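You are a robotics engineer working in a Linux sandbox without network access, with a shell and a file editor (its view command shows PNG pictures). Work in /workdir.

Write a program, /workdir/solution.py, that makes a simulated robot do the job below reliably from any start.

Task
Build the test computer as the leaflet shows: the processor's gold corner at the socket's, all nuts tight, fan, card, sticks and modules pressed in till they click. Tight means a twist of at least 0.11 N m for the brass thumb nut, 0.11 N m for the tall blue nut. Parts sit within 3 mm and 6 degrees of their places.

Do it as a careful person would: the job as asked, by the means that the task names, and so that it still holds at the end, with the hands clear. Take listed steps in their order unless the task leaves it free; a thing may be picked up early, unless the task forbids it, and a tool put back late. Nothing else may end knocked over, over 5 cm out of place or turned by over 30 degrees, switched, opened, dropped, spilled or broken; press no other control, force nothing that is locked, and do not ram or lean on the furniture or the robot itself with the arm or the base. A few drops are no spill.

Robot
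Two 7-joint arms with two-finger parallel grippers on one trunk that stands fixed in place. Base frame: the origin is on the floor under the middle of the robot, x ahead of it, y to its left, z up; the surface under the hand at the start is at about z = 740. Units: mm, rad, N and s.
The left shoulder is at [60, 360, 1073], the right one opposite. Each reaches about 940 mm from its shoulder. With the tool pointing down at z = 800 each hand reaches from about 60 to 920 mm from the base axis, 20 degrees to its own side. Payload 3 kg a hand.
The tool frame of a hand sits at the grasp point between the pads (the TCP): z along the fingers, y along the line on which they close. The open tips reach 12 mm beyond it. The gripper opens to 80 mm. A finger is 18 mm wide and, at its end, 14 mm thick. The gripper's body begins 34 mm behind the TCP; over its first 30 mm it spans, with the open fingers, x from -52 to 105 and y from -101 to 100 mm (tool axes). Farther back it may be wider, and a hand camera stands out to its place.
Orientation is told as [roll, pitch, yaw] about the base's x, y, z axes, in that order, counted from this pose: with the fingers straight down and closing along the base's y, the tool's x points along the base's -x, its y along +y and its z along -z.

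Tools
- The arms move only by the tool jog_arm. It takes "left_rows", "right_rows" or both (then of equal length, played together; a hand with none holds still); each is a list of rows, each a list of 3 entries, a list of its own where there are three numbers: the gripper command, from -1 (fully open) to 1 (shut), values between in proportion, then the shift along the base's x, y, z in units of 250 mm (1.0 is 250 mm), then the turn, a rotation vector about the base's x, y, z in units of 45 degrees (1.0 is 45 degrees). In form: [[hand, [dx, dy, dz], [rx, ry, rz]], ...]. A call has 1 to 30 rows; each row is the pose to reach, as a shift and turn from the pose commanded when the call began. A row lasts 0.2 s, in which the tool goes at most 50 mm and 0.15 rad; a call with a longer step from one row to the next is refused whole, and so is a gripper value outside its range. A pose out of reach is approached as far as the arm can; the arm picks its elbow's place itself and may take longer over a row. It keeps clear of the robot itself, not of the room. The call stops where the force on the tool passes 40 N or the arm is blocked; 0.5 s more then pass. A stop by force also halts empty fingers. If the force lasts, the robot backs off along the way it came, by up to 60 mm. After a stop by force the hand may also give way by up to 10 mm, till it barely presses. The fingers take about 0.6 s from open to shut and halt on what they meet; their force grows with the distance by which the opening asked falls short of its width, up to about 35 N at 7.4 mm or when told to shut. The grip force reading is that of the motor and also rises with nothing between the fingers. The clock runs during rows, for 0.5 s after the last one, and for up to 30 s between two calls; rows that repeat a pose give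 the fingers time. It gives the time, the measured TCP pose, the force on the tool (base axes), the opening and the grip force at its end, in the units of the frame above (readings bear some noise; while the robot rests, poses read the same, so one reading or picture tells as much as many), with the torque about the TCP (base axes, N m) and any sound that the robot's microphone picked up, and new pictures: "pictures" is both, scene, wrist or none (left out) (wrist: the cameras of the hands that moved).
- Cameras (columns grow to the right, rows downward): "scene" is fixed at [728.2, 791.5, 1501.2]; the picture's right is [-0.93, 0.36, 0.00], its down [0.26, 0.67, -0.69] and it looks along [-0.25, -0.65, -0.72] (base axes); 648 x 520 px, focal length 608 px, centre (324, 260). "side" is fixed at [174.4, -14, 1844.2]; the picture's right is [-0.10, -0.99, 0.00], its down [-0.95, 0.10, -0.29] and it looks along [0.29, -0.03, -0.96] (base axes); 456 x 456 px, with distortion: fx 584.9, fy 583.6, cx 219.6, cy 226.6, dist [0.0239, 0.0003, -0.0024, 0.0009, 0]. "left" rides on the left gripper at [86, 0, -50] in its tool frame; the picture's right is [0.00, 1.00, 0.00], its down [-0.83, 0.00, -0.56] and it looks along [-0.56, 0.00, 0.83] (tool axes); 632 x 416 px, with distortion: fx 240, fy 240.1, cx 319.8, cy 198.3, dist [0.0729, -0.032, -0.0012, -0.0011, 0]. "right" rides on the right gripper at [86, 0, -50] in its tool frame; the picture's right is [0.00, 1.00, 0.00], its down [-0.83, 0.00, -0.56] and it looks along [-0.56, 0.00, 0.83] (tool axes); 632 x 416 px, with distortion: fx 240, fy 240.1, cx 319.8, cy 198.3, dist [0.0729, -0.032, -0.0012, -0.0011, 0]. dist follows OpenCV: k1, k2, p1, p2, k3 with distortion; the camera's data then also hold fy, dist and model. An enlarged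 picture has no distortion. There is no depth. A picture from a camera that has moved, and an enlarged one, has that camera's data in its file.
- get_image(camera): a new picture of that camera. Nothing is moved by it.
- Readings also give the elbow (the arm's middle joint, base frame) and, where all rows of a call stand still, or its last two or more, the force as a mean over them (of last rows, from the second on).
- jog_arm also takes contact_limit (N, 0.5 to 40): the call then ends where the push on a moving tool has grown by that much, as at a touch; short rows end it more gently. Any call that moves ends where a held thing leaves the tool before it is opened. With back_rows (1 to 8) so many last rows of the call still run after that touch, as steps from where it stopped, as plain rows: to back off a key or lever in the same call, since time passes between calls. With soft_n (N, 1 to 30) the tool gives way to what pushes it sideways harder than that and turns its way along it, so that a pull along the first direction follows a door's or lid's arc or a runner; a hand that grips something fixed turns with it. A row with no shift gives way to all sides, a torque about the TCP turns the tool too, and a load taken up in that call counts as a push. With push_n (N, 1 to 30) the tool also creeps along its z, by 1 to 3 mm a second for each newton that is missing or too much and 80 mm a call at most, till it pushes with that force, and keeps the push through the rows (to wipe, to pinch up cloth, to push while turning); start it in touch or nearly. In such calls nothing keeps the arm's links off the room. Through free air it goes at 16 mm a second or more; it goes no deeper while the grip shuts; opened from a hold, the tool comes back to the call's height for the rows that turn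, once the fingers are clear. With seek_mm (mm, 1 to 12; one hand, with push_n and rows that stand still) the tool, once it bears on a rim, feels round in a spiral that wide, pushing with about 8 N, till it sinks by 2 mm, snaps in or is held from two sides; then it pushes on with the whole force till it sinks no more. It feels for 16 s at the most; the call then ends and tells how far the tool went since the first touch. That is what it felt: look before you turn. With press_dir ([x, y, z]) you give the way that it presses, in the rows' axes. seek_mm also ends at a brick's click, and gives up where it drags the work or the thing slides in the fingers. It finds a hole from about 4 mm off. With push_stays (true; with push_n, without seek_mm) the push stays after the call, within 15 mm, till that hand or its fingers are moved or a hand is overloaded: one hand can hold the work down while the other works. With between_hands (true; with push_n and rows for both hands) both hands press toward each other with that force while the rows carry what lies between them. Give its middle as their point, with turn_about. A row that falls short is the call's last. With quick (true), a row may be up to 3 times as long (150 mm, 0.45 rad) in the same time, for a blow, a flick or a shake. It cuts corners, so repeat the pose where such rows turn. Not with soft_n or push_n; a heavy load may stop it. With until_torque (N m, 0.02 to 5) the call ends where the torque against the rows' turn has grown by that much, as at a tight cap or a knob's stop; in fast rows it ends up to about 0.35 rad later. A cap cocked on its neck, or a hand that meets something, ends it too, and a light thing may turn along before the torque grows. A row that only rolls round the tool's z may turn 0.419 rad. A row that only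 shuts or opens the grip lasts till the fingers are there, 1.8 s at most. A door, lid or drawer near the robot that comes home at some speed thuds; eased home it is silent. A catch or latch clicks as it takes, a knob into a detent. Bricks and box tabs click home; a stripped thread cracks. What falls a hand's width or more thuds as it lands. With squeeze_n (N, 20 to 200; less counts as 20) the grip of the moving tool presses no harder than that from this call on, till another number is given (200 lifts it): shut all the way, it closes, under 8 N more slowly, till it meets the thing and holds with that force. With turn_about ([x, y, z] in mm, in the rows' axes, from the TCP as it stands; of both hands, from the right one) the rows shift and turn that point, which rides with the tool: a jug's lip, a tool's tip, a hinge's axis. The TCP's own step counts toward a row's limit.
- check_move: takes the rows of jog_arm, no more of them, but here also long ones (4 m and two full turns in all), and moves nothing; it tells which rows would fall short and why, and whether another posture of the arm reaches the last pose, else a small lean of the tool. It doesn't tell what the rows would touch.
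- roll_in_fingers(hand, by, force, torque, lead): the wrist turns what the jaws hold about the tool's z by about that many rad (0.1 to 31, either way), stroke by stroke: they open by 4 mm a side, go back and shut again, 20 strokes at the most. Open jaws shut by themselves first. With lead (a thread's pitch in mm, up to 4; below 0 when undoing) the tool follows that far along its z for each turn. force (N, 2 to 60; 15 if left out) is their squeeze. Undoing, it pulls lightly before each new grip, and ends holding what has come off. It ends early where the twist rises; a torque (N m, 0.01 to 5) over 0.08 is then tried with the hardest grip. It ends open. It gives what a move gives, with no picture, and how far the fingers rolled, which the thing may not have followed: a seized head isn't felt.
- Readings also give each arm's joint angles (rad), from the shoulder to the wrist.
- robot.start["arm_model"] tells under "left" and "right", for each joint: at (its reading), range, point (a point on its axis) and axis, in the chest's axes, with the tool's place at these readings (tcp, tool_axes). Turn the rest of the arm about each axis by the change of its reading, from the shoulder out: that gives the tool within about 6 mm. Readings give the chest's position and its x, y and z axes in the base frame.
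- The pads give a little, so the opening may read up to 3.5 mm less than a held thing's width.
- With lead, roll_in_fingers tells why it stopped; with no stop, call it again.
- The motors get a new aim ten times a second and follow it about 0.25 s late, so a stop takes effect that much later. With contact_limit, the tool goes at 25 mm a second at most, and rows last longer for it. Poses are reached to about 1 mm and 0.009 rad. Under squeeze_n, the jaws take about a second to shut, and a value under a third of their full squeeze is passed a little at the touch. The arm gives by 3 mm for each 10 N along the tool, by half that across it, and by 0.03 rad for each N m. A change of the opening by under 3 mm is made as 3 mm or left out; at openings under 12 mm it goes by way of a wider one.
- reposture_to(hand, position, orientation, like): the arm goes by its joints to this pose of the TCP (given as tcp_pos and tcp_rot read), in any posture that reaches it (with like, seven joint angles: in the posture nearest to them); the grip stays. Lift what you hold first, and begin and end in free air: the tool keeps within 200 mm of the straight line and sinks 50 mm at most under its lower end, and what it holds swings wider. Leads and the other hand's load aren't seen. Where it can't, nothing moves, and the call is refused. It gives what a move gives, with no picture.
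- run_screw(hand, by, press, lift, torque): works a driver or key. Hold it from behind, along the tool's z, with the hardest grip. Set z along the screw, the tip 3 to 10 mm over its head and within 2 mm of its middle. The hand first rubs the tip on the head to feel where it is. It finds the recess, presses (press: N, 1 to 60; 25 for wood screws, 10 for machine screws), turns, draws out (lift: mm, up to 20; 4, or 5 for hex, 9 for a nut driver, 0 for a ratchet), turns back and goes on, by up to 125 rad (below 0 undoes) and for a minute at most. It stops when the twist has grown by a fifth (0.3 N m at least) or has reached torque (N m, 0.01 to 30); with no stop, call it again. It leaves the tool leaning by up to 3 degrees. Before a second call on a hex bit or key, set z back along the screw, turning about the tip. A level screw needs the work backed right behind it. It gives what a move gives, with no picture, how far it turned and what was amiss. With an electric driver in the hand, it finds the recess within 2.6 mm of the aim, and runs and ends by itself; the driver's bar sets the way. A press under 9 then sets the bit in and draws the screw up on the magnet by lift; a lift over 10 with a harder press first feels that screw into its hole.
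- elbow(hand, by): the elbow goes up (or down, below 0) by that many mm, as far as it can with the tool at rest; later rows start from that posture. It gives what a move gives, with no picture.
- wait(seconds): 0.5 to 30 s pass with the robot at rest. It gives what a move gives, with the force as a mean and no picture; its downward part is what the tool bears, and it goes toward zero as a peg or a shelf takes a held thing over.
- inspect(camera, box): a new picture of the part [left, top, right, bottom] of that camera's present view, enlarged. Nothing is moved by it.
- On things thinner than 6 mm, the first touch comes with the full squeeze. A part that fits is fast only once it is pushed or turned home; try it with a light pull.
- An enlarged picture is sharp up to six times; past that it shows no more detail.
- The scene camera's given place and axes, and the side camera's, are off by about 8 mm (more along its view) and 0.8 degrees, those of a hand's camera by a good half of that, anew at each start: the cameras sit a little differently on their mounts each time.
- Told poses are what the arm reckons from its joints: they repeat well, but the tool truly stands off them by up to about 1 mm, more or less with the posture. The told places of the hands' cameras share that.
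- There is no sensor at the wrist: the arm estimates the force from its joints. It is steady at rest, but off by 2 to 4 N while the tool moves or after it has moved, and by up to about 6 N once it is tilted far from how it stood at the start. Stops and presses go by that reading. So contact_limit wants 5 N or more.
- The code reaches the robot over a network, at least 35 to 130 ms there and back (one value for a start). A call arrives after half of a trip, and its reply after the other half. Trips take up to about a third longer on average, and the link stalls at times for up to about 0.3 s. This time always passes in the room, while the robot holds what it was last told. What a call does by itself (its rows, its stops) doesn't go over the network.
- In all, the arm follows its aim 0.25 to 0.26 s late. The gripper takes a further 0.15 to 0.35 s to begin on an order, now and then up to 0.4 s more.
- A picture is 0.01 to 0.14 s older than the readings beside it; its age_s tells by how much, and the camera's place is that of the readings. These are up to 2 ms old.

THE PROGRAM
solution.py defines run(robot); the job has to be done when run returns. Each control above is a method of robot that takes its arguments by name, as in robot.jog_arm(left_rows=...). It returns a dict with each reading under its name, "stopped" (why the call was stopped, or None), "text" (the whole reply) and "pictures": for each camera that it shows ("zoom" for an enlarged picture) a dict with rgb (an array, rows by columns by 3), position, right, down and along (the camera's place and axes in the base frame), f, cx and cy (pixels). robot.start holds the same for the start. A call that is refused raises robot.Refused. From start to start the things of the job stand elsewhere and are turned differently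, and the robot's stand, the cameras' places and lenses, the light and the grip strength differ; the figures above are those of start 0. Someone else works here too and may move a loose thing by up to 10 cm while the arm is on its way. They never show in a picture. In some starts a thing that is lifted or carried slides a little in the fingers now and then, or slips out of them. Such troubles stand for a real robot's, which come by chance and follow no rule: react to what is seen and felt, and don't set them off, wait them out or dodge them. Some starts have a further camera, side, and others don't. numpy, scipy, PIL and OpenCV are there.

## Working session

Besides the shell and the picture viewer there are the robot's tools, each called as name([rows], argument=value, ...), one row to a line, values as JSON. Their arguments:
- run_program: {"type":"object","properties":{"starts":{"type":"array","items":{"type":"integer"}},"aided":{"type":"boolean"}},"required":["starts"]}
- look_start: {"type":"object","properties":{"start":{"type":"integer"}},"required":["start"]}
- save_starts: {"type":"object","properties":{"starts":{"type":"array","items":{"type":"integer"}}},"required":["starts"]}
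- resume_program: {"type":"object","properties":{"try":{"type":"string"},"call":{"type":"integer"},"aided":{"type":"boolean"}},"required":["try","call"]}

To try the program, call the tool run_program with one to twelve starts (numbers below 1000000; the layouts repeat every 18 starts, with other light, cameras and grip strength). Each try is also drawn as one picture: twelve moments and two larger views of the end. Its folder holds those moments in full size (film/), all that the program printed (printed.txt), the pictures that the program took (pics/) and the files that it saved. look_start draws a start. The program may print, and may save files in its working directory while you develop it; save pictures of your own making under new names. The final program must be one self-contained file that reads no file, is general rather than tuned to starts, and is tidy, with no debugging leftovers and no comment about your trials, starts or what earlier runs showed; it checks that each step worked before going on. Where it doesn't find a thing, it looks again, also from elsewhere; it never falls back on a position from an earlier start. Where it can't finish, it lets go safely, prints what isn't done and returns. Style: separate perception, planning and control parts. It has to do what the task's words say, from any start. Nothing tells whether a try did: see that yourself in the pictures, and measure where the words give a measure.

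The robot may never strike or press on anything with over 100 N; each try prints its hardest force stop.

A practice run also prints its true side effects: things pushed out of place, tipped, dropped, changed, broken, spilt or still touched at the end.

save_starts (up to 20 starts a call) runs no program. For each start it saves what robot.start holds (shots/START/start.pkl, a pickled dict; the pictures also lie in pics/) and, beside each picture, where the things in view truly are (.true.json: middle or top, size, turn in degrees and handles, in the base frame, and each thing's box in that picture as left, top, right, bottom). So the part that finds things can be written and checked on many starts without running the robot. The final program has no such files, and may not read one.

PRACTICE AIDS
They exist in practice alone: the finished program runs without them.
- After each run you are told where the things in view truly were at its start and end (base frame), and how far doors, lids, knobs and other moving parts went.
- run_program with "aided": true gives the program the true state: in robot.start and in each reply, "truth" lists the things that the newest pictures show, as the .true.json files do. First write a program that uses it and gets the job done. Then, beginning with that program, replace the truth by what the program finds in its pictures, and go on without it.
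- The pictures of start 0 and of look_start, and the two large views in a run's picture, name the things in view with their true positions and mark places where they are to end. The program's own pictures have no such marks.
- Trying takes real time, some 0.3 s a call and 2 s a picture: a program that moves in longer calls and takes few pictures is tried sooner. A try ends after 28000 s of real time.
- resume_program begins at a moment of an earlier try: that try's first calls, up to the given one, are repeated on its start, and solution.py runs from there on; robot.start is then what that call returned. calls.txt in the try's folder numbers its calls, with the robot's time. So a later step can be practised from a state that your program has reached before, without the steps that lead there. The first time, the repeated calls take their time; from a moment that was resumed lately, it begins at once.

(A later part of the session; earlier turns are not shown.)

```bash
cd /workdir; cat src/00_head.py src/10_geom.py src/20_robot.py src/22_parts.py
```

```text
"""Builds the test computer of the leaflet with two arms and their hand cameras.

The file has these parts, each using only the ones before it:
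geometry, the shapes of things, perception, planning, control and the job's steps.
Lengths are in mm and angles in degrees unless a name says otherwise.
"""
import contextlib
import copy
import functools
import itertools
from collections import namedtuple

import cv2
import numpy as np
from scipy.spatial.transform import Rotation


class Trouble(Exception):
    """A step did not work and cannot be mended where it was noticed."""


class Misfit(Trouble):
    """A part was brought to its place but does not go home there."""

    def __init__(self, thing, fault):
        super().__init__(f'the {thing.kind.name} {fault}')
        self.thing = thing


class BuildMoved(Trouble):
    """The frame, with all that is on it, is not where it was last seen."""


# ---------------------------------------------------------------------------
# Geometry
# ---------------------------------------------------------------------------

UP = np.array([0.0, 0.0, 1.0])
DOWNWARD = np.diag([-1.0, 1.0, -1.0, 1.0])


def shift(x=0.0, y=0.0, z=0.0):
    pose = np.eye(4)
    pose[:3, 3] = x, y, z
    return pose


def turn(x=0.0, y=0.0, z=0.0):
    """The pose of a rotation vector."""
    pose = np.eye(4)
    pose[:3, :3] = Rotation.from_rotvec([x, y, z], degrees=True).as_matrix()
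    return pose


def inverse(pose):
    return np.linalg.inv(pose)


def carry(pose, points):
    return np.asarray(points, float) @ pose[:3, :3].T + pose[:3, 3]


def placed(pose, position):
    """The same orientation at another position."""
    moved = pose.copy()
    moved[:3, 3] = position
    return moved


def at_height(pose, height):
    return placed(pose, (*pose[:2, 3], height))


def turn_between(start, end):
    """The rotation vector, in the outer axes, that takes one orientation to the other."""
    return Rotation.from_matrix(end[:3, :3] @ start[:3, :3].T).as_rotvec(degrees=True)


def first(entries):
    return entries[0]


def length(vector):
    return float(np.linalg.norm(vector))


def unit(vectors):
    vectors = np.asarray(vectors, float)
    return vectors / np.maximum(np.linalg.norm(vectors, axis=-1, keepdims=True), 1e-9)


def wrap(angle, period=360.0):
    return (angle + period / 2) % period - period / 2


def heading(vector):
    return float(np.degrees(np.arctan2(vector[1], vector[0])))


def angle_between(first, second):
    return float(np.degrees(np.arccos(np.clip(unit(first) @ unit(second), -1, 1))))


def aligning(start, end):
    """The least rotation that takes one direction to the other."""
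    return turn(*unit(np.cross(start, end)) * angle_between(start, end))


class Solid:
    """A convex prism. Without height it is a mark on a surface.

    tint names its colour; show tells which edges a camera may rely on:
    'all', 'outline', 'top' or 'none'.
    """

    def __init__(self, outline, low, high, tint=None, show='all', at=None):
        outline = np.array(outline, float)
        at = np.eye(4) if at is None else at
        ahead = np.roll(outline, -1, 0)
        if np.sum(outline[:, 0] * ahead[:, 1] - outline[:, 1] * ahead[:, 0]) < 0:
            outline = outline[::-1]
        count = len(outline)
        along = unit(np.roll(outline, -1, 0) - outline)
        normals = np.vstack([np.c_[along[:, 1], -along[:, 0], np.zeros(count)], UP, -UP])
        top = carry(at, np.c_[outline, np.full(count, high)])
        bottom = carry(at, np.c_[outline, np.full(count, low)])
        self.tint, self.show, self.flat = tint, show, high <= low
        self.corners = np.vstack([top, bottom])
        self.middle = self.corners.mean(0)
        self.radius = np.linalg.norm(self.corners - self.middle, axis=1).max()
        self.normals = normals @ at[:3, :3].T
        self.levels = np.sum(self.normals * np.vstack([top, top[0], bottom[0]]), 1)
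        side = np.arange(count)
        self.starts = np.vstack([top, bottom, bottom])
        self.ends = np.vstack([np.roll(top, -1, 0), np.roll(bottom, -1, 0), top])
        self.faces = np.c_[np.r_[side, side, side],
                           np.r_[np.full(count, count), np.full(count, count + 1), np.roll(side, 1)]]
        self.group = np.repeat([0, 1, 2], count)
        self.smooth = (self.group == 2) & (count > 12)

    def moved(self, pose):
        other = copy.copy(self)
        other.corners, other.middle, other.starts, other.ends = (
            carry(pose, points) for points in (self.corners, self.middle, self.starts, self.ends))
        other.normals = self.normals @ pose[:3, :3].T
        other.levels = self.levels + other.normals @ pose[:3, 3]
        return other

    def untinted(self):
        other = copy.copy(self)
        other.tint = None
        return other

    def distance(self, points):
        """A lower bound of each point's distance, negative inside."""
        return (points @ self.normals.T - self.levels).max(-1)

    def skin(self, gap=3.0):
        """Points on the edges, and more sparsely all over the faces."""
        points = [np.linspace(start, end, int(length(end - start) / gap) + 2)
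                  for start, end in zip(self.starts, self.ends)]
        top, bottom = np.split(self.corners, 2)
        reach = np.arange(-self.radius, self.radius, 2.5 * gap)
        across = unit(top[1] - top[0])
        grid = np.array(list(itertools.product(reach, reach))) @ [across, np.cross(self.normals[-2], across)]
        grid = grid[self.distance(self.middle + grid) < 0]
        rim = np.vstack(points[:len(top)]) - top.mean(0)
        points += [ring.mean(0) + grid for ring in (top, bottom)]
        points += [middle + rim[::2] for middle in
                   np.linspace(top.mean(0), bottom.mean(0), int(length(top[0] - bottom[0]) / (2.5 * gap)) + 2)]
        points = np.vstack(points)
        return points[np.unique(np.round(points / (0.6 * gap)), axis=0, return_index=True)[1]]

    def hides(self, eye, points, margin):
        """Which points the solid, grown by margin, hides from the eye."""
        room = self.levels + margin - self.normals @ eye
        rate = (points - eye) @ self.normals.T
        with np.errstate(divide='ignore', invalid='ignore'):
            crossing = room / rate
        enter = np.where(rate < 0, crossing, 0.0).max(1)
        leave = np.where(rate >= 0, crossing, 1.0).min(1)
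        return enter < np.minimum(leave, 1.0)

    def edges_from(self, eye):
        """The edges to be seen from the eye: starts, ends and which are on the outline."""
        facing = self.normals @ eye > self.levels
        first, second = facing[self.faces].T
        if self.flat:
            keep = (self.group == 0) & second
            return self.starts[keep], self.ends[keep], np.ones(keep.sum(), bool)
        outline = first != second
        keep = {'all': outline | (first & second & ~self.smooth), 'outline': outline,
                'top': (self.group == 0) & second}[self.show]
        return self.starts[keep], self.ends[keep], outline[keep]


def moved(solids, pose):
    return [solid.moved(pose) for solid in solids]


def box(xs, ys, zs, tint=None, show='all', at=None):
    outline = [(xs[0], ys[0]), (xs[1], ys[0]), (xs[1], ys[1]), (xs[0], ys[1])]
    return Solid(outline, zs[0], zs[1], tint, show, at)


def block(x, y, long, wide, zs, tint=None, show='all'):
    return box((x - long / 2, x + long / 2), (y - wide / 2, y + wide / 2), zs, tint, show)


def rod(x, y, diameter, zs, tint=None, show='all', at=None):
    angles = np.linspace(0, 2 * np.pi, 32, endpoint=False)
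    outline = np.c_[np.cos(angles), np.sin(angles)] * diameter / 2 * 1.003 + (x, y)
    return Solid(outline, zs[0], zs[1], tint, show, at)


class Seam:
    """A lone straight edge that a camera may rely on."""

    flat, show, tint = True, 'all', None

    def __init__(self, start, end):
        self.starts, self.ends = np.array([start], float), np.array([end], float)
        self.middle = (self.starts[0] + self.ends[0]) / 2
        self.radius = length(self.ends[0] - self.middle)

    def edges_from(self, eye):
        return self.starts, self.ends, np.array([False])


# ---------------------------------------------------------------------------
# Shapes: the hand
# ---------------------------------------------------------------------------

TABLE = 740.0
OPEN = 80.0
FINGER_TIP = 12.0
CAMERA_MOUNT = shift(86, 0, -50) @ turn(y=-34.25) @ turn(z=90)
# Outlines in (y, z) become prisms along x in this frame.
ALONG_X = np.array([[0, 0, 1, 0], [1, 0, 0, 0], [0, 1, 0, 0], [0, 0, 0, 1.0]])
# Outlines in (z, x) become prisms along y in this frame.
ALONG_Y = np.array([[0, 1, 0, 0], [0, 0, 1, 0], [1, 0, 0, 0], [0, 0, 0, 1.0]])

# Crisp edges of one finger, with y counted outward from its pad's face.
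FINGER_SEAMS = [((7, 1.5, 11), (7, 12.5, 11)), ((9, 9.42, -4.6), (9, 9.42, 6.4)),
                ((9, 14.32, -4.6), (9, 14.32, 6.4)), ((-9, 0.7, -5.54), (-9, 7, -5.54)),
                ((8, 8.02, -6.19), (-8, 8.02, -6.19)), ((9.04, 15.64, -6.15), (9.93, 21.72, -16.65)),
                ((-8.83, 7.97, -6.15), (-9.9, 15.19, -18.65)), ((-9, 0.12, -5.1), (-9, 0.12, 0.4))]
SHANK_OUTLINE = [(8, -6), (15.6, -6), (27, -25), (27, -35), (14, -35)]
PALM_OUTLINE = [(-93, -34), (93, -34), (101, -44), (104, -108), (-104, -108), (-101, -44)]
HAND_BODY = [Solid(PALM_OUTLINE, -19.5, 19.5, at=ALONG_X), box((-53, -20), (-18, 18), (-90, -44)),
             box((70, 109), (-17, 17), (-82, -47)), box((20, 75), (-8, 8), (-100, -68)),
             box((-26, 26), (-70, 70), (-100, -60)), rod(0, 0, 110, (-210, -105))]


def finger_seams(width):
    return [Seam(*[(x, side * (y + width / 2), z) for x, y, z in seam]) for seam in FINGER_SEAMS for side in (-1, 1)]


def finger_solids(width):
    solids = []
    for side in (-1, 1):
        solids.append(box((-9, 9), (side * width / 2, side * (width / 2 + 14.3)), (-6, FINGER_TIP)))
        solids.append(Solid([(side * (y + width / 2), z) for y, z in SHANK_OUTLINE], -10.5, 10.5, at=ALONG_X))
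    return solids


def tool_pose(position, yaw=0.0, pitch=0.0):
    """The tool pointing down, turned by yaw; a pitch brings its camera's view nearer to straight down."""
    return shift(*position) @ turn(z=yaw) @ turn(y=pitch) @ DOWNWARD


# ---------------------------------------------------------------------------
# Shapes: the parts and the bench
#
# Each part is drawn as it sits in the finished computer: x away from the frame's
# label, z up, the origin in the middle of its underside.
# ---------------------------------------------------------------------------

def chamfered(long, wide, corner):
    x, y = long / 2, wide / 2
    return [(corner - x, -y), (x - corner, -y), (x, corner - y), (x, y - corner),
            (x - corner, y), (corner - x, y), (-x, y - corner), (-x, corner - y)]


class Pinch:
    """A way to take a part: the spot between the pads, the part's width there and the axis on
    which they close. The TCP may stay short of the spot by up to slack. plays tell by how much the
    fingers open to take the part and to let it go; risk is what speaks against the pinch.
    A pinch that does not close along one of the part's own axes is rough: the part may turn in it."""

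    def __init__(self, spot, width, axis, slack, plays=(8.0, 8.0), risk=0.0):
        self.spot, self.width, self.slack, self.plays, self.risk = np.array(spot, float), width, slack, plays, risk
        self.rough = not isinstance(axis, str)
        self.axis = axis if self.rough else np.eye(3)['xyz'.index(axis)]


class Kind:
    """What is known of a sort of part.

    tints are the colours that give it away, turns the yaws at which it looks and fits the same
    (ANY_TURN for a round one) and lies the other ways in which it may come to rest. A part that is
    pressed in has a crown: where shut fingers can push it, and with which yaw.
    """

    def __init__(self, name, count, solids, tints, pinches=(), turns=(0,), lies=(), crown=None):
        self.name, self.count, self.solids, self.tints = name, count, solids, tints
        self.pinches, self.turns, self.round, self.crown = pinches, turns, turns is ANY_TURN, crown
        self.bodies = [solid for solid in solids if not solid.flat]
        self.against_board = [solid.untinted() if solid.tint == 'grey' else solid for solid in solids]
        self.corners = np.vstack([solid.corners for solid in self.bodies])
        self.middle = (self.corners.min(0) + self.corners.max(0)) / 2
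        self.radius = np.linalg.norm(self.corners - self.middle, axis=1).max()
        self.skin = np.vstack([solid.skin() for solid in self.bodies])
        self.rests = [np.eye(4)] + [self.resting(pose @ shift(*-self.middle)) for pose in lies]

    def resting(self, pose):
        """The pose, lowered or raised till the part rests on the level of the origin."""
        return shift(z=-carry(pose, self.corners)[:, 2].min()) @ pose


ANY_TURN = tuple(range(0, 360, 15))
CORNER_STUDS = [(x, y) for x in (76, -76) for y in (96, -96)]
RAIL_TOP, FRAME_STUD_TOP, SPACER_HEIGHT = 28.0, 53.5, 14.0
BOARD_TOP, SOCKET_FLOOR, SLOT_FLOOR, BOARD_STUD_TOP = 1.6, 5.6, 3.5, 31.4
SOCKET = (0, -18)
SINK_STUDS = [(0, 32), (0, -68)]
STICK_SLOTS = [(46, -18), (-46, -18)]
CARD_SLOT, RED_SLOT, PURPLE_SLOT, YELLOW_SLOT = (0.3, 74), (70, 46), (-70, 30), (-70, -44)
PROCESSOR_TOP, SINK_EAR_TOP, SINK_TOP = 5.0, 7.5, 25.8

FRAME = Kind('frame', 1, [
    *[block(x, 0, 19.4, 240, (8, 27.6), 'dark', 'outline') for x in (-76, 76)],
    *[block(0, y, 132.6, 19.4, (8, 27.6), 'dark', 'outline') for y in (-59.7, 59.7)],
    *[block(x, y, 11.4, 15.9, (RAIL_TOP, RAIL_TOP), 'light') for x, y in CORNER_STUDS],
    *[rod(x, y, 5, (RAIL_TOP, FRAME_STUD_TOP), None, 'outline') for x, y in CORNER_STUDS],
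    *[rod(x, y, 18, (0, 8), None, 'none') for x, y in CORNER_STUDS],
    box((14, 22), (-22, 22), (86.3, 86.3), 'orange', 'none', turn(y=-90)),
], ['dark'], turns=(0, 180))

BOARD = Kind('mainboard', 1, [
    block(0, 0, 170, 212, (0.2, BOARD_TOP), 'light', 'outline'),
    block(74.5, -18, 20.4, 75.5, (BOARD_TOP, 28.3)),
    *[rod(x, y, size, (BOARD_TOP, BOARD_TOP), tint) for x, y in CORNER_STUDS
      for size, tint in ((10.9, 'gold'), (6.1, None))],
    *[block(*slot, 6.9, 139, (BOARD_TOP, 8.6), 'dark', 'outline') for slot in STICK_SLOTS],
    block(*CARD_SLOT, 61.6, 8, (BOARD_TOP, 11.5), 'dark', 'outline'),
    block(*PURPLE_SLOT, 6.9, 25.5, (BOARD_TOP, 8.6), 'dark', 'outline'),
    block(*YELLOW_SLOT, 15.4, 56.2, (BOARD_TOP, 12.6), 'dark', 'outline'),
    block(*RED_SLOT, 10.5, 18.2, (BOARD_TOP, 11.5), None, 'outline'),
    block(*SOCKET, 46, 46, (BOARD_TOP, SOCKET_FLOOR), 'dark', 'outline'),
    block(*SOCKET, 32.1, 32.1, (SOCKET_FLOOR, SOCKET_FLOOR), 'gold'),
    Solid([(-17.5, 14.6), (-32.3, 14.6), (-32.3, -0.2)], BOARD_TOP, BOARD_TOP, 'gold'),
    block(-19.9, 94, 29.9, 13.9, (BOARD_TOP, 6.4)), rod(30, 94, 19.4, (BOARD_TOP, 4.4), None, 'outline'),
    block(0, -90, 70, 20, (BOARD_TOP, 10), None, 'none'),
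    *[rod(x, y, 10, (BOARD_TOP, 13.1), None, 'none') for x, y in SINK_STUDS],
    *[rod(x, y, 5, (13.1, BOARD_STUD_TOP), None, 'none') for x, y in SINK_STUDS],
], ['light'], [Pinch((*SINK_STUDS[0], 15.5), 10, 'y', 0), Pinch((74.5, -10, 25), 20.4, 'x', 4)])

SPACER = Kind('spacer', 4, [
    rod(0, 0, 14, (0, SPACER_HEIGHT), 'orange', 'outline'), rod(0, 0, 5.9, (SPACER_HEIGHT, SPACER_HEIGHT)),
], ['orange'], [Pinch((0, 0, 10), 14, 'y', 8)], ANY_TURN, [turn(y=90), turn(y=-90)])

BRASS_NUT = Kind('brass nut', 4, [
    rod(0, 0, 13.4, (0, 3.7), 'gold', 'outline'), rod(0, 0, 18.5, (3.7, 14.8), 'gold', 'outline'),
    rod(0, 0, 5.6, (14.8, 14.8)), rod(0, 0, 5.6, (0, 0), at=turn(x=180)),
], ['gold'], [Pinch((0, 0, 12), 18.5, 'y', 9)], ANY_TURN, [turn(y=90), turn(y=180)])

BLUE_NUT = Kind('blue nut', 2, [
    rod(0, 0, 13, (0, 20), 'blue', 'outline'), rod(0, 0, 18.6, (20, 31), 'blue', 'outline'),
    rod(0, 0, 5.6, (31, 31)), rod(0, 0, 5.6, (0, 0), at=turn(x=180)),
], ['blue'], [Pinch((0, 0, 27), 18.6, 'y', 9), Pinch((0, 0, 15.5), 31, 'z', 9)], ANY_TURN, [turn(y=81.5), turn(y=180)])

PROCESSOR = Kind('processor', 1, [
    Solid([(-19.9, -19.9), (19.9, -19.9), (19.9, 19.9), (-14, 19.9), (-19.9, 14)], 0, 1.6, 'green', 'outline'),
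    Solid(chamfered(33, 33, 1.7), 1.6, 4.6, 'grey', 'outline'),
    Solid([(-14.6, 14.6), (-14.6, 2.9), (-2.9, 14.6)], PROCESSOR_TOP, PROCESSOR_TOP, 'gold'),
], ['green', 'grey'], [
    *[Pinch((0, 0, 13.7), 33, axis, 0, (4.5, 14)) for axis in 'yx'],
    *[Pinch((0, 0, 11), 40, axis, 2) for axis in 'yx']])

SINK = Kind('heat sink', 1, [
    block(0, 0, 56.2, 58.2, (3.5, SINK_TOP), 'grey', 'outline'), block(0, 0, 18.1, 118.2, (3.5, SINK_EAR_TOP), 'grey'),
    block(0, 0, 34, 34, (0, 3.5), None, 'none'),
    *[rod(0, y, 6.1, (SINK_EAR_TOP, SINK_EAR_TOP)) for y in (-50, 50)],
    *[block(x * a, y * b, c, d, (SINK_TOP, 29.3), 'dark', 'outline') for x in (-1, 1) for y in (-1, 1)
      for a, b, c, d in ((26.7, 22.7, 2.3, 10.3), (22.7, 26.7, 10.3, 2.3))],
], ['grey'], [Pinch((0, 0, 22), 56.2, 'x', 6), Pinch((0, 0, 24), 58.2, 'y', 6)], (0, 180))

FAN = Kind('fan', 1, [
    Solid(chamfered(50, 50, 3.2), 0, 14.9, 'grey'), rod(0, 0, 46.8, (14.9, 14.9)),
    rod(0, 0, 15.4, (14.9, 14.9), 'blue', 'none'),
    *[rod(x, y, 4.7, (14.9, 14.9)) for x in (-20, 20) for y in (-20, 20)],
], ['grey', 'blue'], [Pinch((0, 0, 15), 50, axis, 4) for axis in 'xy'], (0, 90, 180, 270),
    crown=((0, 0, 14.9), 0))

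STICK = Kind('memory stick', 2, [
    Solid([(-63.7, 4.9), (63.7, 4.9), (63.7, 30.6), (-63.7, 30.6)], -3.3, 3.3, 'blue', 'outline', ALONG_X),
    Solid([(10.5, 30.6), (63.5, 30.6), (60.2, 34), (14.4, 34)], -3.3, 3.3, 'blue', 'outline', ALONG_X),
    Solid([(-25.3, 30.6), (-63.5, 30.6), (-60.2, 34), (-29.1, 34)], -3.3, 3.3, 'blue', 'outline', ALONG_X),
    block(0, 0, 1.3, 133.4, (0, 16), None, 'none'),
], ['blue'], [*[Pinch((0, y, 28), 6.6, 'x', 6) for y in (0, 52, -52)],
              *[Pinch((0, y, 17), 34, 'z', 9.7) for y in (40, -40)]],
    lies=[turn(y=90), turn(y=-90)], crown=((0, -6, 30.6), 0))

CARD = Kind('network card', 1, [
    box((-46.1, 46.1), (-0.8, 0.8), (9, 62.2), 'green', 'outline'),
    box((-16, 16), (-7, 7), (26.3, 58.6), 'grey', 'outline'),
    box((26.5, 45.4), (-6, -0.8), (21, 36)), box((-28.2, 28.2), (-0.8, 0.8), (0, 9), None, 'none'),
], ['green'], [Pinch((0, 0, 50), 14, 'y', 6), *[Pinch((x, 0, 35.6), 53.2, 'z', 6.5) for x in (39, -39)]],
    lies=[turn(x=90), turn(x=-90)], crown=((0, 0, 62.2), 90))

RED = Kind('red module', 1, [
    Solid(chamfered(8.6, 17.7, 1.6), 10, 41.2, 'red', 'outline'), block(0, 0, 4.5, 12.2, (0, 10), None, 'none'),
], ['red'], [Pinch((0, 0, 35), 17.8, 'y', 8)], lies=[turn(y=90)], crown=((0, 0, 41.2), 0))

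PURPLE = Kind('purple module', 1, [
    Solid(chamfered(7.8, 21.8, 0.6), 6, 45.5, 'purple', 'outline'), block(0, 0, 1.6, 20.2, (0, 6), None, 'none'),
], ['purple'], [Pinch((0, 0, 45), 7.8, 'x', 6, (14, 6)), Pinch((0, 0, 39), 21.8, 'y', 8, risk=10)],
    lies=[turn(y=90)], crown=((0, 0, 45.5), 0))

YELLOW = Kind('yellow module', 1, [
    block(0, 0, 13, 50.2, (35.5, 37.5), 'gold', 'outline'), block(5.5, 0, 2, 46.2, (13.5, 35.4), 'gold', 'outline'),
    *[block(0, y, 13, 2, (13.5, 35.5), 'gold', 'outline') for y in (-24.1, 24.1)],
    block(0, 0, 9.2, 50.7, (0, 9.4), 'grey', 'outline'), block(0, 0, 12.8, 52, (9.4, 13.5), 'grey', 'outline'),
    block(1, 0, 7, 9.6, (20.5, 30.5), 'plain', 'none'), *[rod(0, y, 5, (13.5, 24), 'plain', 'none') for y in (-14, 14)],
], ['gold'], [Pinch((0, 0, 28), 51, 'y', 12), Pinch((0, 0, 17), 51, 'y', 9), Pinch((0, 0, 18.8), 37.5, 'z', 9)],
    lies=[turn(y=90), turn(y=-90)], crown=((0, 0, 37.5), 0))

KINDS = [BOARD, FRAME, STICK, CARD, YELLOW, FAN, SINK, PROCESSOR, RED, PURPLE, BLUE_NUT, BRASS_NUT, SPACER]
# Thin parts that stand only in a holder or slot and go in only one way round; some do not show which.
UNMARKED = [RED, PURPLE]
KEYED = [STICK, CARD, YELLOW] + UNMARKED
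# Once these lie flat, it takes both hands to stand them up.
HANDED_OVER = [STICK, CARD]


class Place:
    """Where a part belongs, in the frame's axes.

    Coming down, the part meets its stud or slot at entry above that, and it is surely
    on or in it at inside. There it is left to slide, or it is pressed or screwed home.
    """

    def __init__(self, kind, spot, height, entry, inside, fixing=None):
        self.kind, self.pose = kind, shift(*spot, height)
        self.entry, self.inside, self.fixing = entry, inside, fixing


BOARD_LEVEL = RAIL_TOP + SPACER_HEIGHT + 0.2
SINK_LEVEL = BOARD_LEVEL + SOCKET_FLOOR + PROCESSOR_TOP
SLOT_LEVEL = BOARD_LEVEL + SLOT_FLOOR
FRAME_PLACE = Place(FRAME, (0, 0), 0, 0, 0)
BOARD_PLACE = Place(BOARD, (0, 0), BOARD_LEVEL, FRAME_STUD_TOP - BOARD_LEVEL, 6)

# The leaflet's steps; within one step the order is free.
STEPS = [
    [Place(SPACER, stud, RAIL_TOP, FRAME_STUD_TOP - RAIL_TOP, 12) for stud in CORNER_STUDS],
    [BOARD_PLACE],
    [Place(BRASS_NUT, stud, BOARD_LEVEL + BOARD_TOP, 9.7, 7.3, 'screw') for stud in CORNER_STUDS],
    [Place(PROCESSOR, SOCKET, BOARD_LEVEL + SOCKET_FLOOR, 4, 3.5)],
    [Place(SINK, SOCKET, SINK_LEVEL, 17.3, 5)],
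    [Place(BLUE_NUT, stud, SINK_LEVEL + SINK_EAR_TOP, 13.3, 11, 'screw') for stud in SINK_STUDS],
    [Place(FAN, SOCKET, SINK_LEVEL + SINK_TOP, 5, 3, 'press')],
    [Place(STICK, slot, SLOT_LEVEL, 5.1, 3.3, 'press') for slot in STICK_SLOTS],
    [Place(CARD, CARD_SLOT, SLOT_LEVEL, 8, 5, 'press')],
    [Place(RED, RED_SLOT, SLOT_LEVEL, 8, 5, 'press')],
    [Place(PURPLE, PURPLE_SLOT, SLOT_LEVEL, 5.1, 3.3, 'press')],
    [Place(YELLOW, YELLOW_SLOT, SLOT_LEVEL, 9.1, 6.5, 'press')],
]

# The bench and what is fixed on it, about the middle of the parts tray. Walls bound it at the rear and right.
TRAY_TOP = 5.0
TRAY = Kind('tray', 1, [block(0, 0, 199, 249, (0, TRAY_TOP), 'tan', 'outline')], ['tan'], turns=(0, 180))
BENCH_X, BENCH_Y = (-235, 305), (-300, 850)
PEDESTAL = block(-61.7, 84.5, 30, 30, (TRAY_TOP, 14))
HOLDERS = [block(40.3, -40.3, 12.5, 141, (TRAY_TOP, 22)), block(82.3, -40.3, 12.5, 141, (TRAY_TOP, 22)),
           block(40.5, 92.3, 64, 9, (TRAY_TOP, 16)), block(-12.1, 4.6, 13, 28, (TRAY_TOP, 21)),
           block(-67.9, -95.4, 9, 17, (TRAY_TOP, 14)), block(-12.3, -73.5, 15, 56, (TRAY_TOP, 15))]
ON_BOARD_REST = shift(-4.5, 555, 16)
BOARD_REST = moved([block(0, 0, 121, 150, (-16, -12)), *[block(0, y, 121, 16, (-12, 0)) for y in (-60, 60)]], ON_BOARD_REST)
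LEAFLET = Solid([(0, 107), (0, 305), (335, 305)], 64, 491, at=ALONG_Y)
NEXT_BENCH = [box((-300, 900), (BENCH_Y[1] + 15, 1500), (0, 70)), box((-300, 900), (BENCH_Y[1] + 190, 1500), (0, 400))]
```

```bash
cd /workdir; cat src/30_view.py src/32_camera.py src/34_find.py
```

```text
# ---------------------------------------------------------------------------
# Perception: pictures and the fitting of shapes to their edges
# ---------------------------------------------------------------------------

# Hue, its tolerance and the least saturation of each colour that things have.
HUES = {'teal': (184, 16, 0.22), 'orange': (22, 11, 0.45), 'gold': (59, 26, 0.48),
        'red': (1, 10, 0.4), 'blue': (219, 16, 0.3), 'purple': (270, 24, 0.24),
        'green': (128, 34, 0.25), 'tan': (38, 12, 0.2)}


def ramp(values, start, end):
    return np.clip((values - start) / (end - start), 0, 1)


class View:
    """A picture without distortion, taken from a known place."""

    def __init__(self, picture, camera, balance=(1.0, 1.0, 1.0), blockers=()):
        self.rgb = picture['rgb'].astype(np.float32) * np.float32(balance)
        self.focal = picture['f']
        self.centre = np.array([picture['cx'], picture['cy']]) - 0.5
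        self.camera = camera
        self.eye = camera[:3, 3]
        self.blockers = list(blockers)
        self._tints = {}

    def behind(self, blockers):
        """The same view with more things in its way."""
        other = copy.copy(self)
        other.blockers = self.blockers + list(blockers)
        return other

    def project(self, points):
        local = (np.asarray(points, float) - self.eye) @ self.camera[:3, :3]
        depth = np.maximum(local[..., 2:], 1.0)
        return local[..., :2] / depth * self.focal + self.centre

    def inside(self, pixels, border=0.0):
        size = np.array(self.rgb.shape[1::-1]) - 1
        return np.all((pixels >= border) & (pixels <= size - border), -1)

    def on_level(self, pixels, height):
        """Where the rays of these pixels meet a level plane."""
        flat = (np.asarray(pixels, float) - self.centre) / self.focal
        rays = np.concatenate([flat, np.ones_like(flat[..., :1])], -1) @ self.camera[:3, :3].T
        return self.eye + rays * (height - self.eye[2]) / np.minimum(rays[..., 2:], -1e-3)

    def hidden(self, points, margin=0.5):
        """Which points lie behind the things that stand in this view's way."""
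        covered = np.zeros(len(points), bool)
        for solids, pose in self.blockers:
            back = inverse(pose)
            eye, local = carry(back, self.eye), carry(back, points)
            ways = unit(local - eye)
            for solid in solids:
                toward = solid.middle - eye
                near = (ways @ toward) ** 2 > toward @ toward - (solid.radius + 2 * margin) ** 2
                if near.any() and not solid.flat and solid.distance(eye) > margin:
                    covered[near] |= solid.hides(eye, local[near], margin)
        return covered

    def tint(self, name):
        """How well each pixel has the named colour, from 0 to 1."""
        if name not in self._tints:
            if 'hsv' not in self._tints:
                self._tints['hsv'] = cv2.split(cv2.cvtColor(cv2.GaussianBlur(self.rgb, (0, 0), 0.7),
                                                            cv2.COLOR_RGB2HSV))
            hue, saturation, value = self._tints['hsv']
            if name in HUES:
                middle, tolerance, least = HUES[name]
                fit = (ramp(np.abs(wrap(hue - middle)), tolerance + 4, tolerance - 4)
                       * ramp(saturation, least - 0.07, least + 0.07) * ramp(value, 14, 30))
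            elif name == 'dark':
                fit = ramp(value, 130, 20) * (1 - self.tint('teal') * ramp(value, 30, 55))
            elif name == 'light':
                fit = ramp(value, 40, 190) * ramp(saturation, 0.45, 0.2)
            else:
                fit = ramp(saturation * value / (value + 20), 0.27, 0.13)
            self._tints[name] = fit.astype(np.float32)
        return self._tints[name]


def read(image, pixels):
    pixels = pixels.astype(np.float32)
    return cv2.remap(image, pixels[..., 0], pixels[..., 1], cv2.INTER_LINEAR, borderMode=cv2.BORDER_REPLICATE)


def edge_points(solids, pose, view, most=500):
    """Points on a shape's visible edges: place, outward way in the picture, tint and solid.

    An edge with the shape's own colour on both sides is left out.
    """
    eye = carry(inverse(pose), view.eye)
    shown = [(index, solid, *solid.edges_from(eye)) for index, solid in enumerate(solids) if solid.show != 'none']
    starts, ends, outline = (np.concatenate([entry[k] for entry in shown]) for k in (2, 3, 4))
    owner = np.concatenate([np.full(len(entry[2]), entry[0]) for entry in shown])
    first, last = view.project(carry(pose, starts)), view.project(carry(pose, ends))
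    reach = np.r_[0, np.cumsum(np.minimum(np.linalg.norm(last - first, axis=1), 800))]
    step = max(2.5, reach[-1] / (1.6 * most))
    marks = np.arange(step / 2, reach[-1], step)
    edge = np.searchsorted(reach, marks) - 1
    share = (marks - reach[edge]) / (reach[edge + 1] - reach[edge])
    points = starts[edge] + (ends - starts)[edge] * share[:, None]
    world = carry(pose, points)
    pixels = view.project(world)
    keep = view.inside(pixels, 3) & ~view.hidden(world)
    for solid in solids:
        if not solid.flat:
            keep &= ~solid.hides(eye, points, -0.04)
    edge, points, pixels = edge[keep], points[keep], pixels[keep]
    normals = unit((last - first)[edge] @ [[0, 1], [-1, 0]])
    middles = view.project(carry(pose, [solid.middle for solid in solids]))[owner[edge]]
    normals *= np.where(np.sum(normals * (pixels - middles), 1) < 0, -1, 1)[:, None]
    tints = np.array([solid.tint or '' for solid in solids])[owner[edge]]
    tints = np.where(outline[edge], tints, '')
    beside = points + 0.6 * normals @ (pose[:3, :3].T @ view.camera[:3, :2]).T
    keep = np.ones(len(points), bool)
    for solid in solids:
        own = tints == solid.tint
        if own.any() and not solid.flat:
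            keep[own] &= ~solid.hides(eye, 2 * beside[own] - eye, 0.0)
    return points[keep], normals[keep], tints[keep], owner[edge][keep]


class Evidence:
    """The picture's edge strength along the normals of a shape's edge points."""

    def __init__(self, solids, pose, view, reach, most):
        self.view = view
        self.points, self.normals, tints, self.owner = edge_points(solids, pose, view, most)
        self.pixels = view.project(carry(pose, self.points))
        self.scale = view.focal / max(length(carry(pose, self.points.mean(0)) - view.eye), 1.0) if len(tints) else 1.0
        self.step = max(0.75, reach * self.scale / 22)
        self.offsets = np.arange(-24, 25) * self.step
        self.strength = np.zeros((len(tints), len(self.offsets)), np.float32)
        if not len(tints):
            return
        lines = self.pixels[:, None] + self.normals[:, None] * self.offsets[:, None]
        across = self.normals[:, None, ::-1] * [1, -1] * 1.2 * self.step
        image = cv2.GaussianBlur(view.rgb, (0, 0), 0.75 * self.step + 0.2)
        colours = (read(image, lines) + read(image, lines + across) + read(image, lines - across)) / 3
        self.slope = np.linalg.norm(np.gradient(colours, axis=1), axis=2) * view.inside(lines)
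        contrast = self.slope / np.sqrt(colours.mean(2) + 15)
        self.strength = contrast ** 2 / (contrast ** 2 + 0.45 ** 2)
        gap = self.normals[:, None] * max(2.5, 1.5 * self.step)
        for name in set(tints) - {''}:
            own = tints == name
            change = read(view.tint(name), (lines - gap)[own]) - read(view.tint(name), (lines + gap)[own])
            self.strength[own] *= ramp(change, -0.02, 0.3)
        self.strength[tints == ''] *= 0.6
        self.best = np.where(tints == '', 0.6, 1.0)

    def moved(self, pose):
        """How far each point has gone along its normal at this pose, in pixels."""
        return np.sum((self.view.project(carry(pose, self.points)) - self.pixels) * self.normals, 1)

    def rates(self, pose, basis):
        """Pixels of travel along the normals for each unit of each free motion."""
        here = self.moved(pose)
        return np.stack([(self.moved(nudged(pose, way * 0.01)) - here) / 0.01 for way in basis], 1)

    def nearest(self, pose, width):
        """For each point the way to the likeliest edge near it, and that edge's strength."""
        slope, rows = self.slope, np.arange(len(self.points))
        peak = np.zeros_like(slope, bool)
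        peak[:, 1:-1] = (slope[:, 1:-1] >= slope[:, :-2]) & (slope[:, 1:-1] > slope[:, 2:])
        away = self.offsets - self.moved(pose)[:, None]
        merit = peak * self.strength * slope ** 0.3 * np.exp(-0.5 * (away / width) ** 2)
        index = np.clip(merit.argmax(1), 1, len(self.offsets) - 2)
        before, at, after = (slope[rows, index + k] for k in (-1, 0, 1))
        fine = np.clip(0.5 * (before - after) / np.minimum(before - 2 * at + after, -1e-6), -0.5, 0.5)
        return away[rows, index] + fine * self.step, self.strength[rows, index] * peak[rows, index]


def nudged(pose, motion):
    """The pose after a small shift and turn in its own axes."""
    return pose @ shift(*motion[:3]) @ turn(*motion[3:])


def search_pose(proofs, pose, basis):
    """The mix of free motions that brings most edge points onto edges."""
    random = np.random.default_rng(1)
    rates = np.vstack([proof.rates(pose, basis) / proof.step for proof in proofs]).astype(np.float32)
    strength = np.vstack([proof.strength for proof in proofs])
    rows = np.arange(len(rates)) * strength.shape[1]
    seeds = np.zeros((1, len(basis)))
    for spread, blur, count in ((0.55, 1.6, 1500), (0.16, 1.1, 700), (0.05, 0.7, 400)):
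        table = cv2.GaussianBlur(strength, (9, 1), blur)
        table[:, [0, -1]] = 0
        trials = seeds[random.integers(len(seeds), size=count)] + random.normal(0, spread, (count, len(basis)))
        trials = np.vstack([seeds, trials]).astype(np.float32)
        columns = np.clip(trials @ rates.T + 24.5, 0, 48).astype(np.int32)
        scores = table.ravel()[columns + rows].mean(1) - 0.004 * np.sum(trials ** 2, 1)
        seeds = trials[np.argsort(-scores)[:8]]
    return nudged(pose, seeds[0] @ basis)


def settle_pose(proofs, pose, basis, widths):
    """Robust least squares onto the nearest edges; also gives the share of edges that were met."""
    rates = np.vstack([proof.rates(pose, basis) / proof.step for proof in proofs])
    total = np.zeros(len(basis))
    for width in widths:
        found = [proof.nearest(pose, width * proof.step) for proof in proofs]
        error = np.concatenate([way / proof.step for (way, _), proof in zip(found, proofs)])
        strength = np.concatenate([merit for _, merit in found])
        weight = strength / (1 + (error / width) ** 2) ** 2
        stiffness = rates.T @ (rates * weight[:, None]) + 25 * np.eye(len(basis))
        change = np.linalg.solve(stiffness, rates.T @ (weight * error) - 25 * total)
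        total += change
        pose = nudged(pose, change @ basis)
    met = strength * np.exp(-0.5 * (error / 2.0) ** 2)
    return pose, float(met.sum() / sum(proof.best.sum() for proof in proofs))


def fit_shape(sights, pose, doubt, rounds=3, most=500):
    """Fit a shape to pictures, from a guess.

    sights pairs each view with the solids that it shows; doubt gives how far the guess may be
    off along and about the shape's own axes (0 holds it). Gives the pose and a score up to 1.
    """
    basis = np.diag(np.array(doubt, float))[np.array(doubt) > 0]
    size = max(length(solid.middle) + solid.radius for solid in sights[0][1] if solid.show != 'none')
    reach = 1.2 * max(doubt[:3]) + np.radians(max(doubt[3:])) * size * 0.8
    score = 0.0
    for stage in range(rounds):
        shrink = 0.3 ** stage
        proofs = [Evidence(solids, pose, view, reach * shrink, most) for view, solids in sights]
        proofs = [proof for proof in proofs if len(proof.points) > 5]
        if not proofs:
            return pose, 0.0
        if stage == 0 or (stage == 1 and max(proof.step for proof in proofs) > 0.9):
            pose = search_pose(proofs, pose, basis * shrink)
        pose, score = settle_pose(proofs, pose, basis, (2.0, 1.5, 1.2, 1.0, 1.0))
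    return pose, score


def fit_camera(sights):
    """The camera's pose on the hand and its white balance, from views of the grey fingers."""
    pose, _ = fit_shape(sights, np.eye(4), (10, 7, 10, 0, 0, 0), rounds=2)
    pose, score = fit_shape(sights, pose, (1.5, 1.5, 1.5, 1, 1, 1))
    pose, score = fit_shape(sights, pose, (1, 1, 1, 1, 1, 1), rounds=2)
    greys = []
    for view, seams in sights:
        spots = [seam.middle + (0, 2.4 * np.sign(seam.middle[1]), 0) for seam in seams[2:4]]
        pixels = view.project(carry(pose, spots))
        greys += list(read(cv2.blur(view.rgb, (7, 7)), pixels[None])[0][view.inside(pixels, 5)])
    grey = np.mean(greys, 0) if greys else np.ones(3)
    return inverse(pose) @ CAMERA_MOUNT, grey.mean() / grey, score


# ---------------------------------------------------------------------------
# Perception: finding parts by their colours and shapes
# ---------------------------------------------------------------------------

# Merits: enough for a closer look, to confirm a known part, and to count a thin or a stout part as found.
WORTH_A_LOOK, STILL_THERE, THIN_FOUND, FOUND = 0.25, 0.36, 0.42, 0.52
BOARD_FITS = 0.55


def level_frame(kind, pose):
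    """Level axes at a part's middle."""
    return shift(*carry(pose, kind.middle))


def refit(views, solids, pose, frame, doubt, **options):
    """fit_shape with the doubt given along and about the axes of another frame."""
    local = moved(solids, inverse(frame) @ pose)
    fitted, score = fit_shape([(view, local) for view in views], frame, doubt, **options)
    return fitted @ inverse(frame) @ pose, score


def paint(image, pixels, value):
    hull = cv2.convexHull(np.round(np.clip(pixels, -4000, 4000) * 16).astype(np.int32))
    cv2.fillConvexPoly(image, hull, value, shift=4)


def cover(view, solids, grow=0.0):
    """The pixels that these solids take up, grown by some pixels."""
    mask = np.zeros(view.rgb.shape[:2], np.uint8)
    for solid in solids:
        points = np.linspace(solid.starts, solid.ends, 2 if solid.radius < 60 else 12).reshape(-1, 3)
        points = points[(points - view.eye) @ view.camera[:3, 2] > 5]
        if len(points) > 2:
            paint(mask, view.project(points), 1)
    size = 2 * int(round(grow)) + 1
    return cv2.dilate(mask, cv2.getStructuringElement(cv2.MORPH_ELLIPSE, (size, size))) > 0


class Patch:
    """The part of a view about a place, scaled down, for matching a kind's colours in many poses."""

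    def __init__(self, view, kind, place, reach, usable):
        self.view, self.kind = view, kind
        native = view.focal / max((place - view.eye) @ view.camera[:3, 2], 20.0)
        self.zoom = min(2.0, np.clip(kind.radius * 0.9, 18, 50) / (kind.radius * native))
        slant = length(place - view.eye) * native / view.focal
        self.inner = int(native * self.zoom * kind.radius * slant) + 6
        self.margin = int(np.ceil(native * self.zoom * reach))
        self.middle = view.project(place)
        steps = np.arange(-self.inner - self.margin, self.inner + self.margin + 1) / self.zoom
        grid = np.stack(np.meshgrid(steps, steps), -1) + self.middle
        self.usable = read(usable.astype(np.float32), grid) * view.inside(grid)
        self.tints = {tint: read(cv2.GaussianBlur(view.tint(tint), (0, 0), 0.4 / self.zoom), grid) * self.usable
                      for tint in {solid.tint for solid in kind.solids} - {None}}

    def labels(self, pose):
        """A picture of which solid shows where, counted from 1."""
        image = np.zeros((2 * self.inner + 1,) * 2, np.uint8)
        eye = carry(inverse(pose), self.view.eye)
        corners = [carry(pose, solid.corners) for solid in self.kind.solids]
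        order = np.argsort([np.inf if solid.flat else points[:, 2].max()
                            for points, solid in zip(corners, self.kind.solids)], kind='stable')
        for index in order:
            solid = self.kind.solids[index]
            if not solid.flat or (solid.normals[-2] @ eye > solid.levels[-2] and not any(
                    body.hides(eye, solid.middle[None], -0.1)[0] for body in self.kind.bodies[:3])):
                paint(image, (self.view.project(corners[index]) - self.middle) * self.zoom + self.inner, int(index) + 1)
        return image

    def agreement(self, pose):
        """The share of the part's pixels that have the colour which they should have."""
        shown = np.array([None, *[solid.tint for solid in self.kind.solids]])[self.labels(pose)]
        inner = [cv2.erode((shown == tint).astype(np.uint8), np.ones((3, 3))) > 0 for tint in self.tints]
        return sum(image[own].sum() for own, image in zip(inner, self.tints.values())) / max(1, np.sum(inner))

    def match(self, pose):
        """The best agreement of the colours near this pose, up to 1, and the pose shifted to there."""
        labels = self.labels(pose)
        shown = np.array([None, *[solid.tint or 'any' for solid in self.kind.solids]])
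        total, weights = 0.0, 1e-6
        for tint, image in self.tints.items():
            own = (shown == tint)[labels]
            ring = (cv2.dilate(own.astype(np.uint8), np.ones((7, 7))) > 0) & ~own & ~(shown == 'any')[labels]
            if own.sum() > 3 and ring.any():
                weight = np.sqrt(own.sum()) * (1.0 if tint in HUES else 0.6)
                pattern = (own / own.sum() - ring / ring.sum()).astype(np.float32)
                total = total + weight * cv2.matchTemplate(image, pattern, cv2.TM_CCORR)
                weights += weight
        _, best, _, spot = cv2.minMaxLoc(np.atleast_2d(total / weights))
        middle = carry(pose, self.kind.middle)
        pixel = self.view.project(middle) + (np.array(spot) - self.margin) / self.zoom
        return best, shift(*self.view.on_level(pixel, middle[2]) - middle) @ pose


def patch_at(view, kind, pose):
    return Patch(view, kind, carry(pose, kind.middle), 0, np.ones(view.rgb.shape[:2]))


def colour_score(view, kind, pose):
    return patch_at(view, kind, pose).match(pose)[0]


def blobs(view, kind, usable):
    """The middles of those patches of a kind's colours that are large enough, the largest first."""
    found = []
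    for tint in kind.tints:
        mask = (view.tint(tint) > 0.5) & usable
        _, _, stats, middles = cv2.connectedComponentsWithStats(mask.astype(np.uint8))
        size = max(solid.radius for solid in kind.solids if solid.tint == tint)
        for area, middle in zip(stats[1:, cv2.CC_STAT_AREA], middles[1:]):
            scale = view.focal / ((view.on_level(middle, TABLE + 10) - view.eye) @ view.camera[:3, 2])
            if area > max(12, min(0.3 * size ** 2, 6 * size) * scale ** 2):
                found.append((area, middle, np.sqrt(area) / scale))
    return [entry[1:] for entry in sorted(found, key=lambda entry: -entry[0])[:kind.count + 5]]


def guesses(view, kind, pixel, spread, usable, support):
    """The scores and poses that best match a patch of colour; support gives the height to rest on."""
    ground = view.on_level(pixel, TABLE + 10)
    for _ in range(2):
        level = support(ground, kind)
        ground = view.on_level(pixel, level + min(kind.middle[2], 15))
    patch = Patch(view, kind, ground, 0.5 * max(kind.radius, spread) + 4, usable)
    trials = []
    for index, rest in enumerate(kind.rests):
        period = 360 // len(kind.turns) if abs(rest[2, 2]) > 0.9 else 360
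        step = 6 if kind.radius > 45 else 12
        for yaw in [0] if period < 90 else np.arange(-period / 2, period / 2, step):
            place = view.on_level(pixel, level + carry(rest, kind.middle)[2])
            score, pose = patch.match(shift(*place[:2], level) @ turn(z=yaw) @ rest)
            trials.append((score, index, yaw, period, pose))
    best = []
    for trial in sorted(trials, key=lambda trial: -trial[0]):
        rivals = [other for other in best if other[1] == trial[1]]
        if len(rivals) < 3 and all(abs(wrap(trial[2] - other[2], trial[3])) > 30 for other in rivals):
            best.append(trial)
    return [(trial[0], trial[4]) for trial in best[:5] if trial[0] > best[0][0] - 0.15]


def loose_doubt(kind, pose, shifts, turns, tilts=0.0):
    """How unsure a pose is in level axes; a round part that stands has no yaw to find."""
    standing = kind.round and abs(pose[2, 2]) > 0.9
    return shifts, shifts, 0.7 * tilts, tilts, tilts, 0 if standing else turns


def judge(views, kind, pose, doubt):
    """A part's merit by edges and colours, up to 1, and its pose fitted from a guess."""
    pose, score = refit(views, kind.solids, pose, level_frame(kind, pose), doubt, most=350)
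    return (score + np.mean([colour_score(view, kind, pose) for view in views])) / 2, pose


def identify(view, kind, pixel, usable, support):
    """The merit and pose of the part of this kind that best explains what lies at a pixel.

    In doubt a part is taken to stand, and a keyed one to stand the way round that it is fitted.
    """
    def likelihood(fit):
        merit, pose = fit
        if kind in KEYED:
            merit += patch_at(view, kind, pose).agreement(pose) + 0.05 * (np.trace(pose[:3, :3]) > 2.9)
        return merit + 0.03 * (pose[2, 2] > 0.9)

    found, tilts = [], 7 * (kind is BOARD)
    for _, pose in guesses(view, kind, pixel, 0, usable, support):
        fit = judge([view], kind, pose, loose_doubt(kind, pose, 2 + kind.radius / 18, 5, tilts))
        found.append(judge([view], kind, fit[1], loose_doubt(kind, pose, 3, 1.5, 3)) if tilts else fit)
    if kind in KEYED:
        flipped = max(found, key=likelihood)[1] @ turn(z=180)
        found.append(judge([view], kind, flipped, loose_doubt(kind, flipped, 2, 2)))
    if kind in UNMARKED:
        found += [(merit, pose @ turn(z=180)) for merit, pose in found]
    return max(found, key=likelihood)


def crossing(views, points):
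    """Where the rays from each view through its point come nearest to one another, and by how much they miss."""
    rays = [unit(point - view.eye) for view, point in zip(views, points)]
    planes = [1.001 * np.eye(3) - np.outer(ray, ray) for ray in rays]
    spot = np.linalg.solve(sum(planes), sum(plane @ point for plane, point in zip(planes, points)))
    return spot, max(length(plane @ (spot - point)) for plane, point in zip(planes, points))


def identify_askew(views, kind, spot, usable):
    """The merit and pose of a part that lies anyhow about a spot, from close views from several sides."""
    patches = [Patch(view, kind, spot, 14 + 0.3 * kind.radius, usable(view)) for view in views]
    random = np.random.default_rng(1)

    def trial(orientation):
        pose = placed(orientation, spot) @ shift(*-kind.middle)
        scores, poses = zip(*(patch.match(pose) for patch in patches))
        middle, miss = crossing(views, [carry(shifted, kind.middle) for shifted in poses])
        return np.mean(scores) - miss / (10 + kind.radius), shift(*middle - spot) @ pose

    def refined(fit):
        for spread in (14, 9, 6, 3):
            fit = max([fit] + [trial(turn(*random.normal(0, spread, 3)) @ fit[1]) for _ in range(14)], key=first)
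        return judge(views, kind, judge(views, kind, fit[1], (3, 3, 3, 5, 5, 5))[1], (1, 1, 1, 2, 2, 2))

    trials = [trial(turn(*vector)) for vector in Rotation.random(800, random).as_rotvec(degrees=True)]
    return max(map(refined, sorted(trials, key=first)[-10:]), key=first)


def surroundings(kind, pose, margin):
    """Points that frame a part with a margin."""
    return (carry(pose, kind.corners)[:, None] + margin * np.vstack([np.eye(3), -np.eye(3)])).reshape(-1, 3)


def search(view, closer, kind, usable, support, ground=True):
    """Yields the merit and pose of each patch that could be a part of this kind.

    closer gives an enlarged view about some points and usable the pixels of a view that may count;
    ground marks the pixels where a patch may lie.
    """
    for pixel, spread in blobs(view, kind, usable(view) & ground):
        score, pose = guesses(view, kind, pixel, spread, usable(view), support)[0]
        if score > WORTH_A_LOOK and view.inside(view.project(carry(pose, kind.skin)), 2).mean() > 0.97:
            close = closer(surroundings(kind, pose, 10 + 0.2 * kind.radius))
            yield identify(close, kind, close.project(carry(pose, kind.middle)), usable(close), support)
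```

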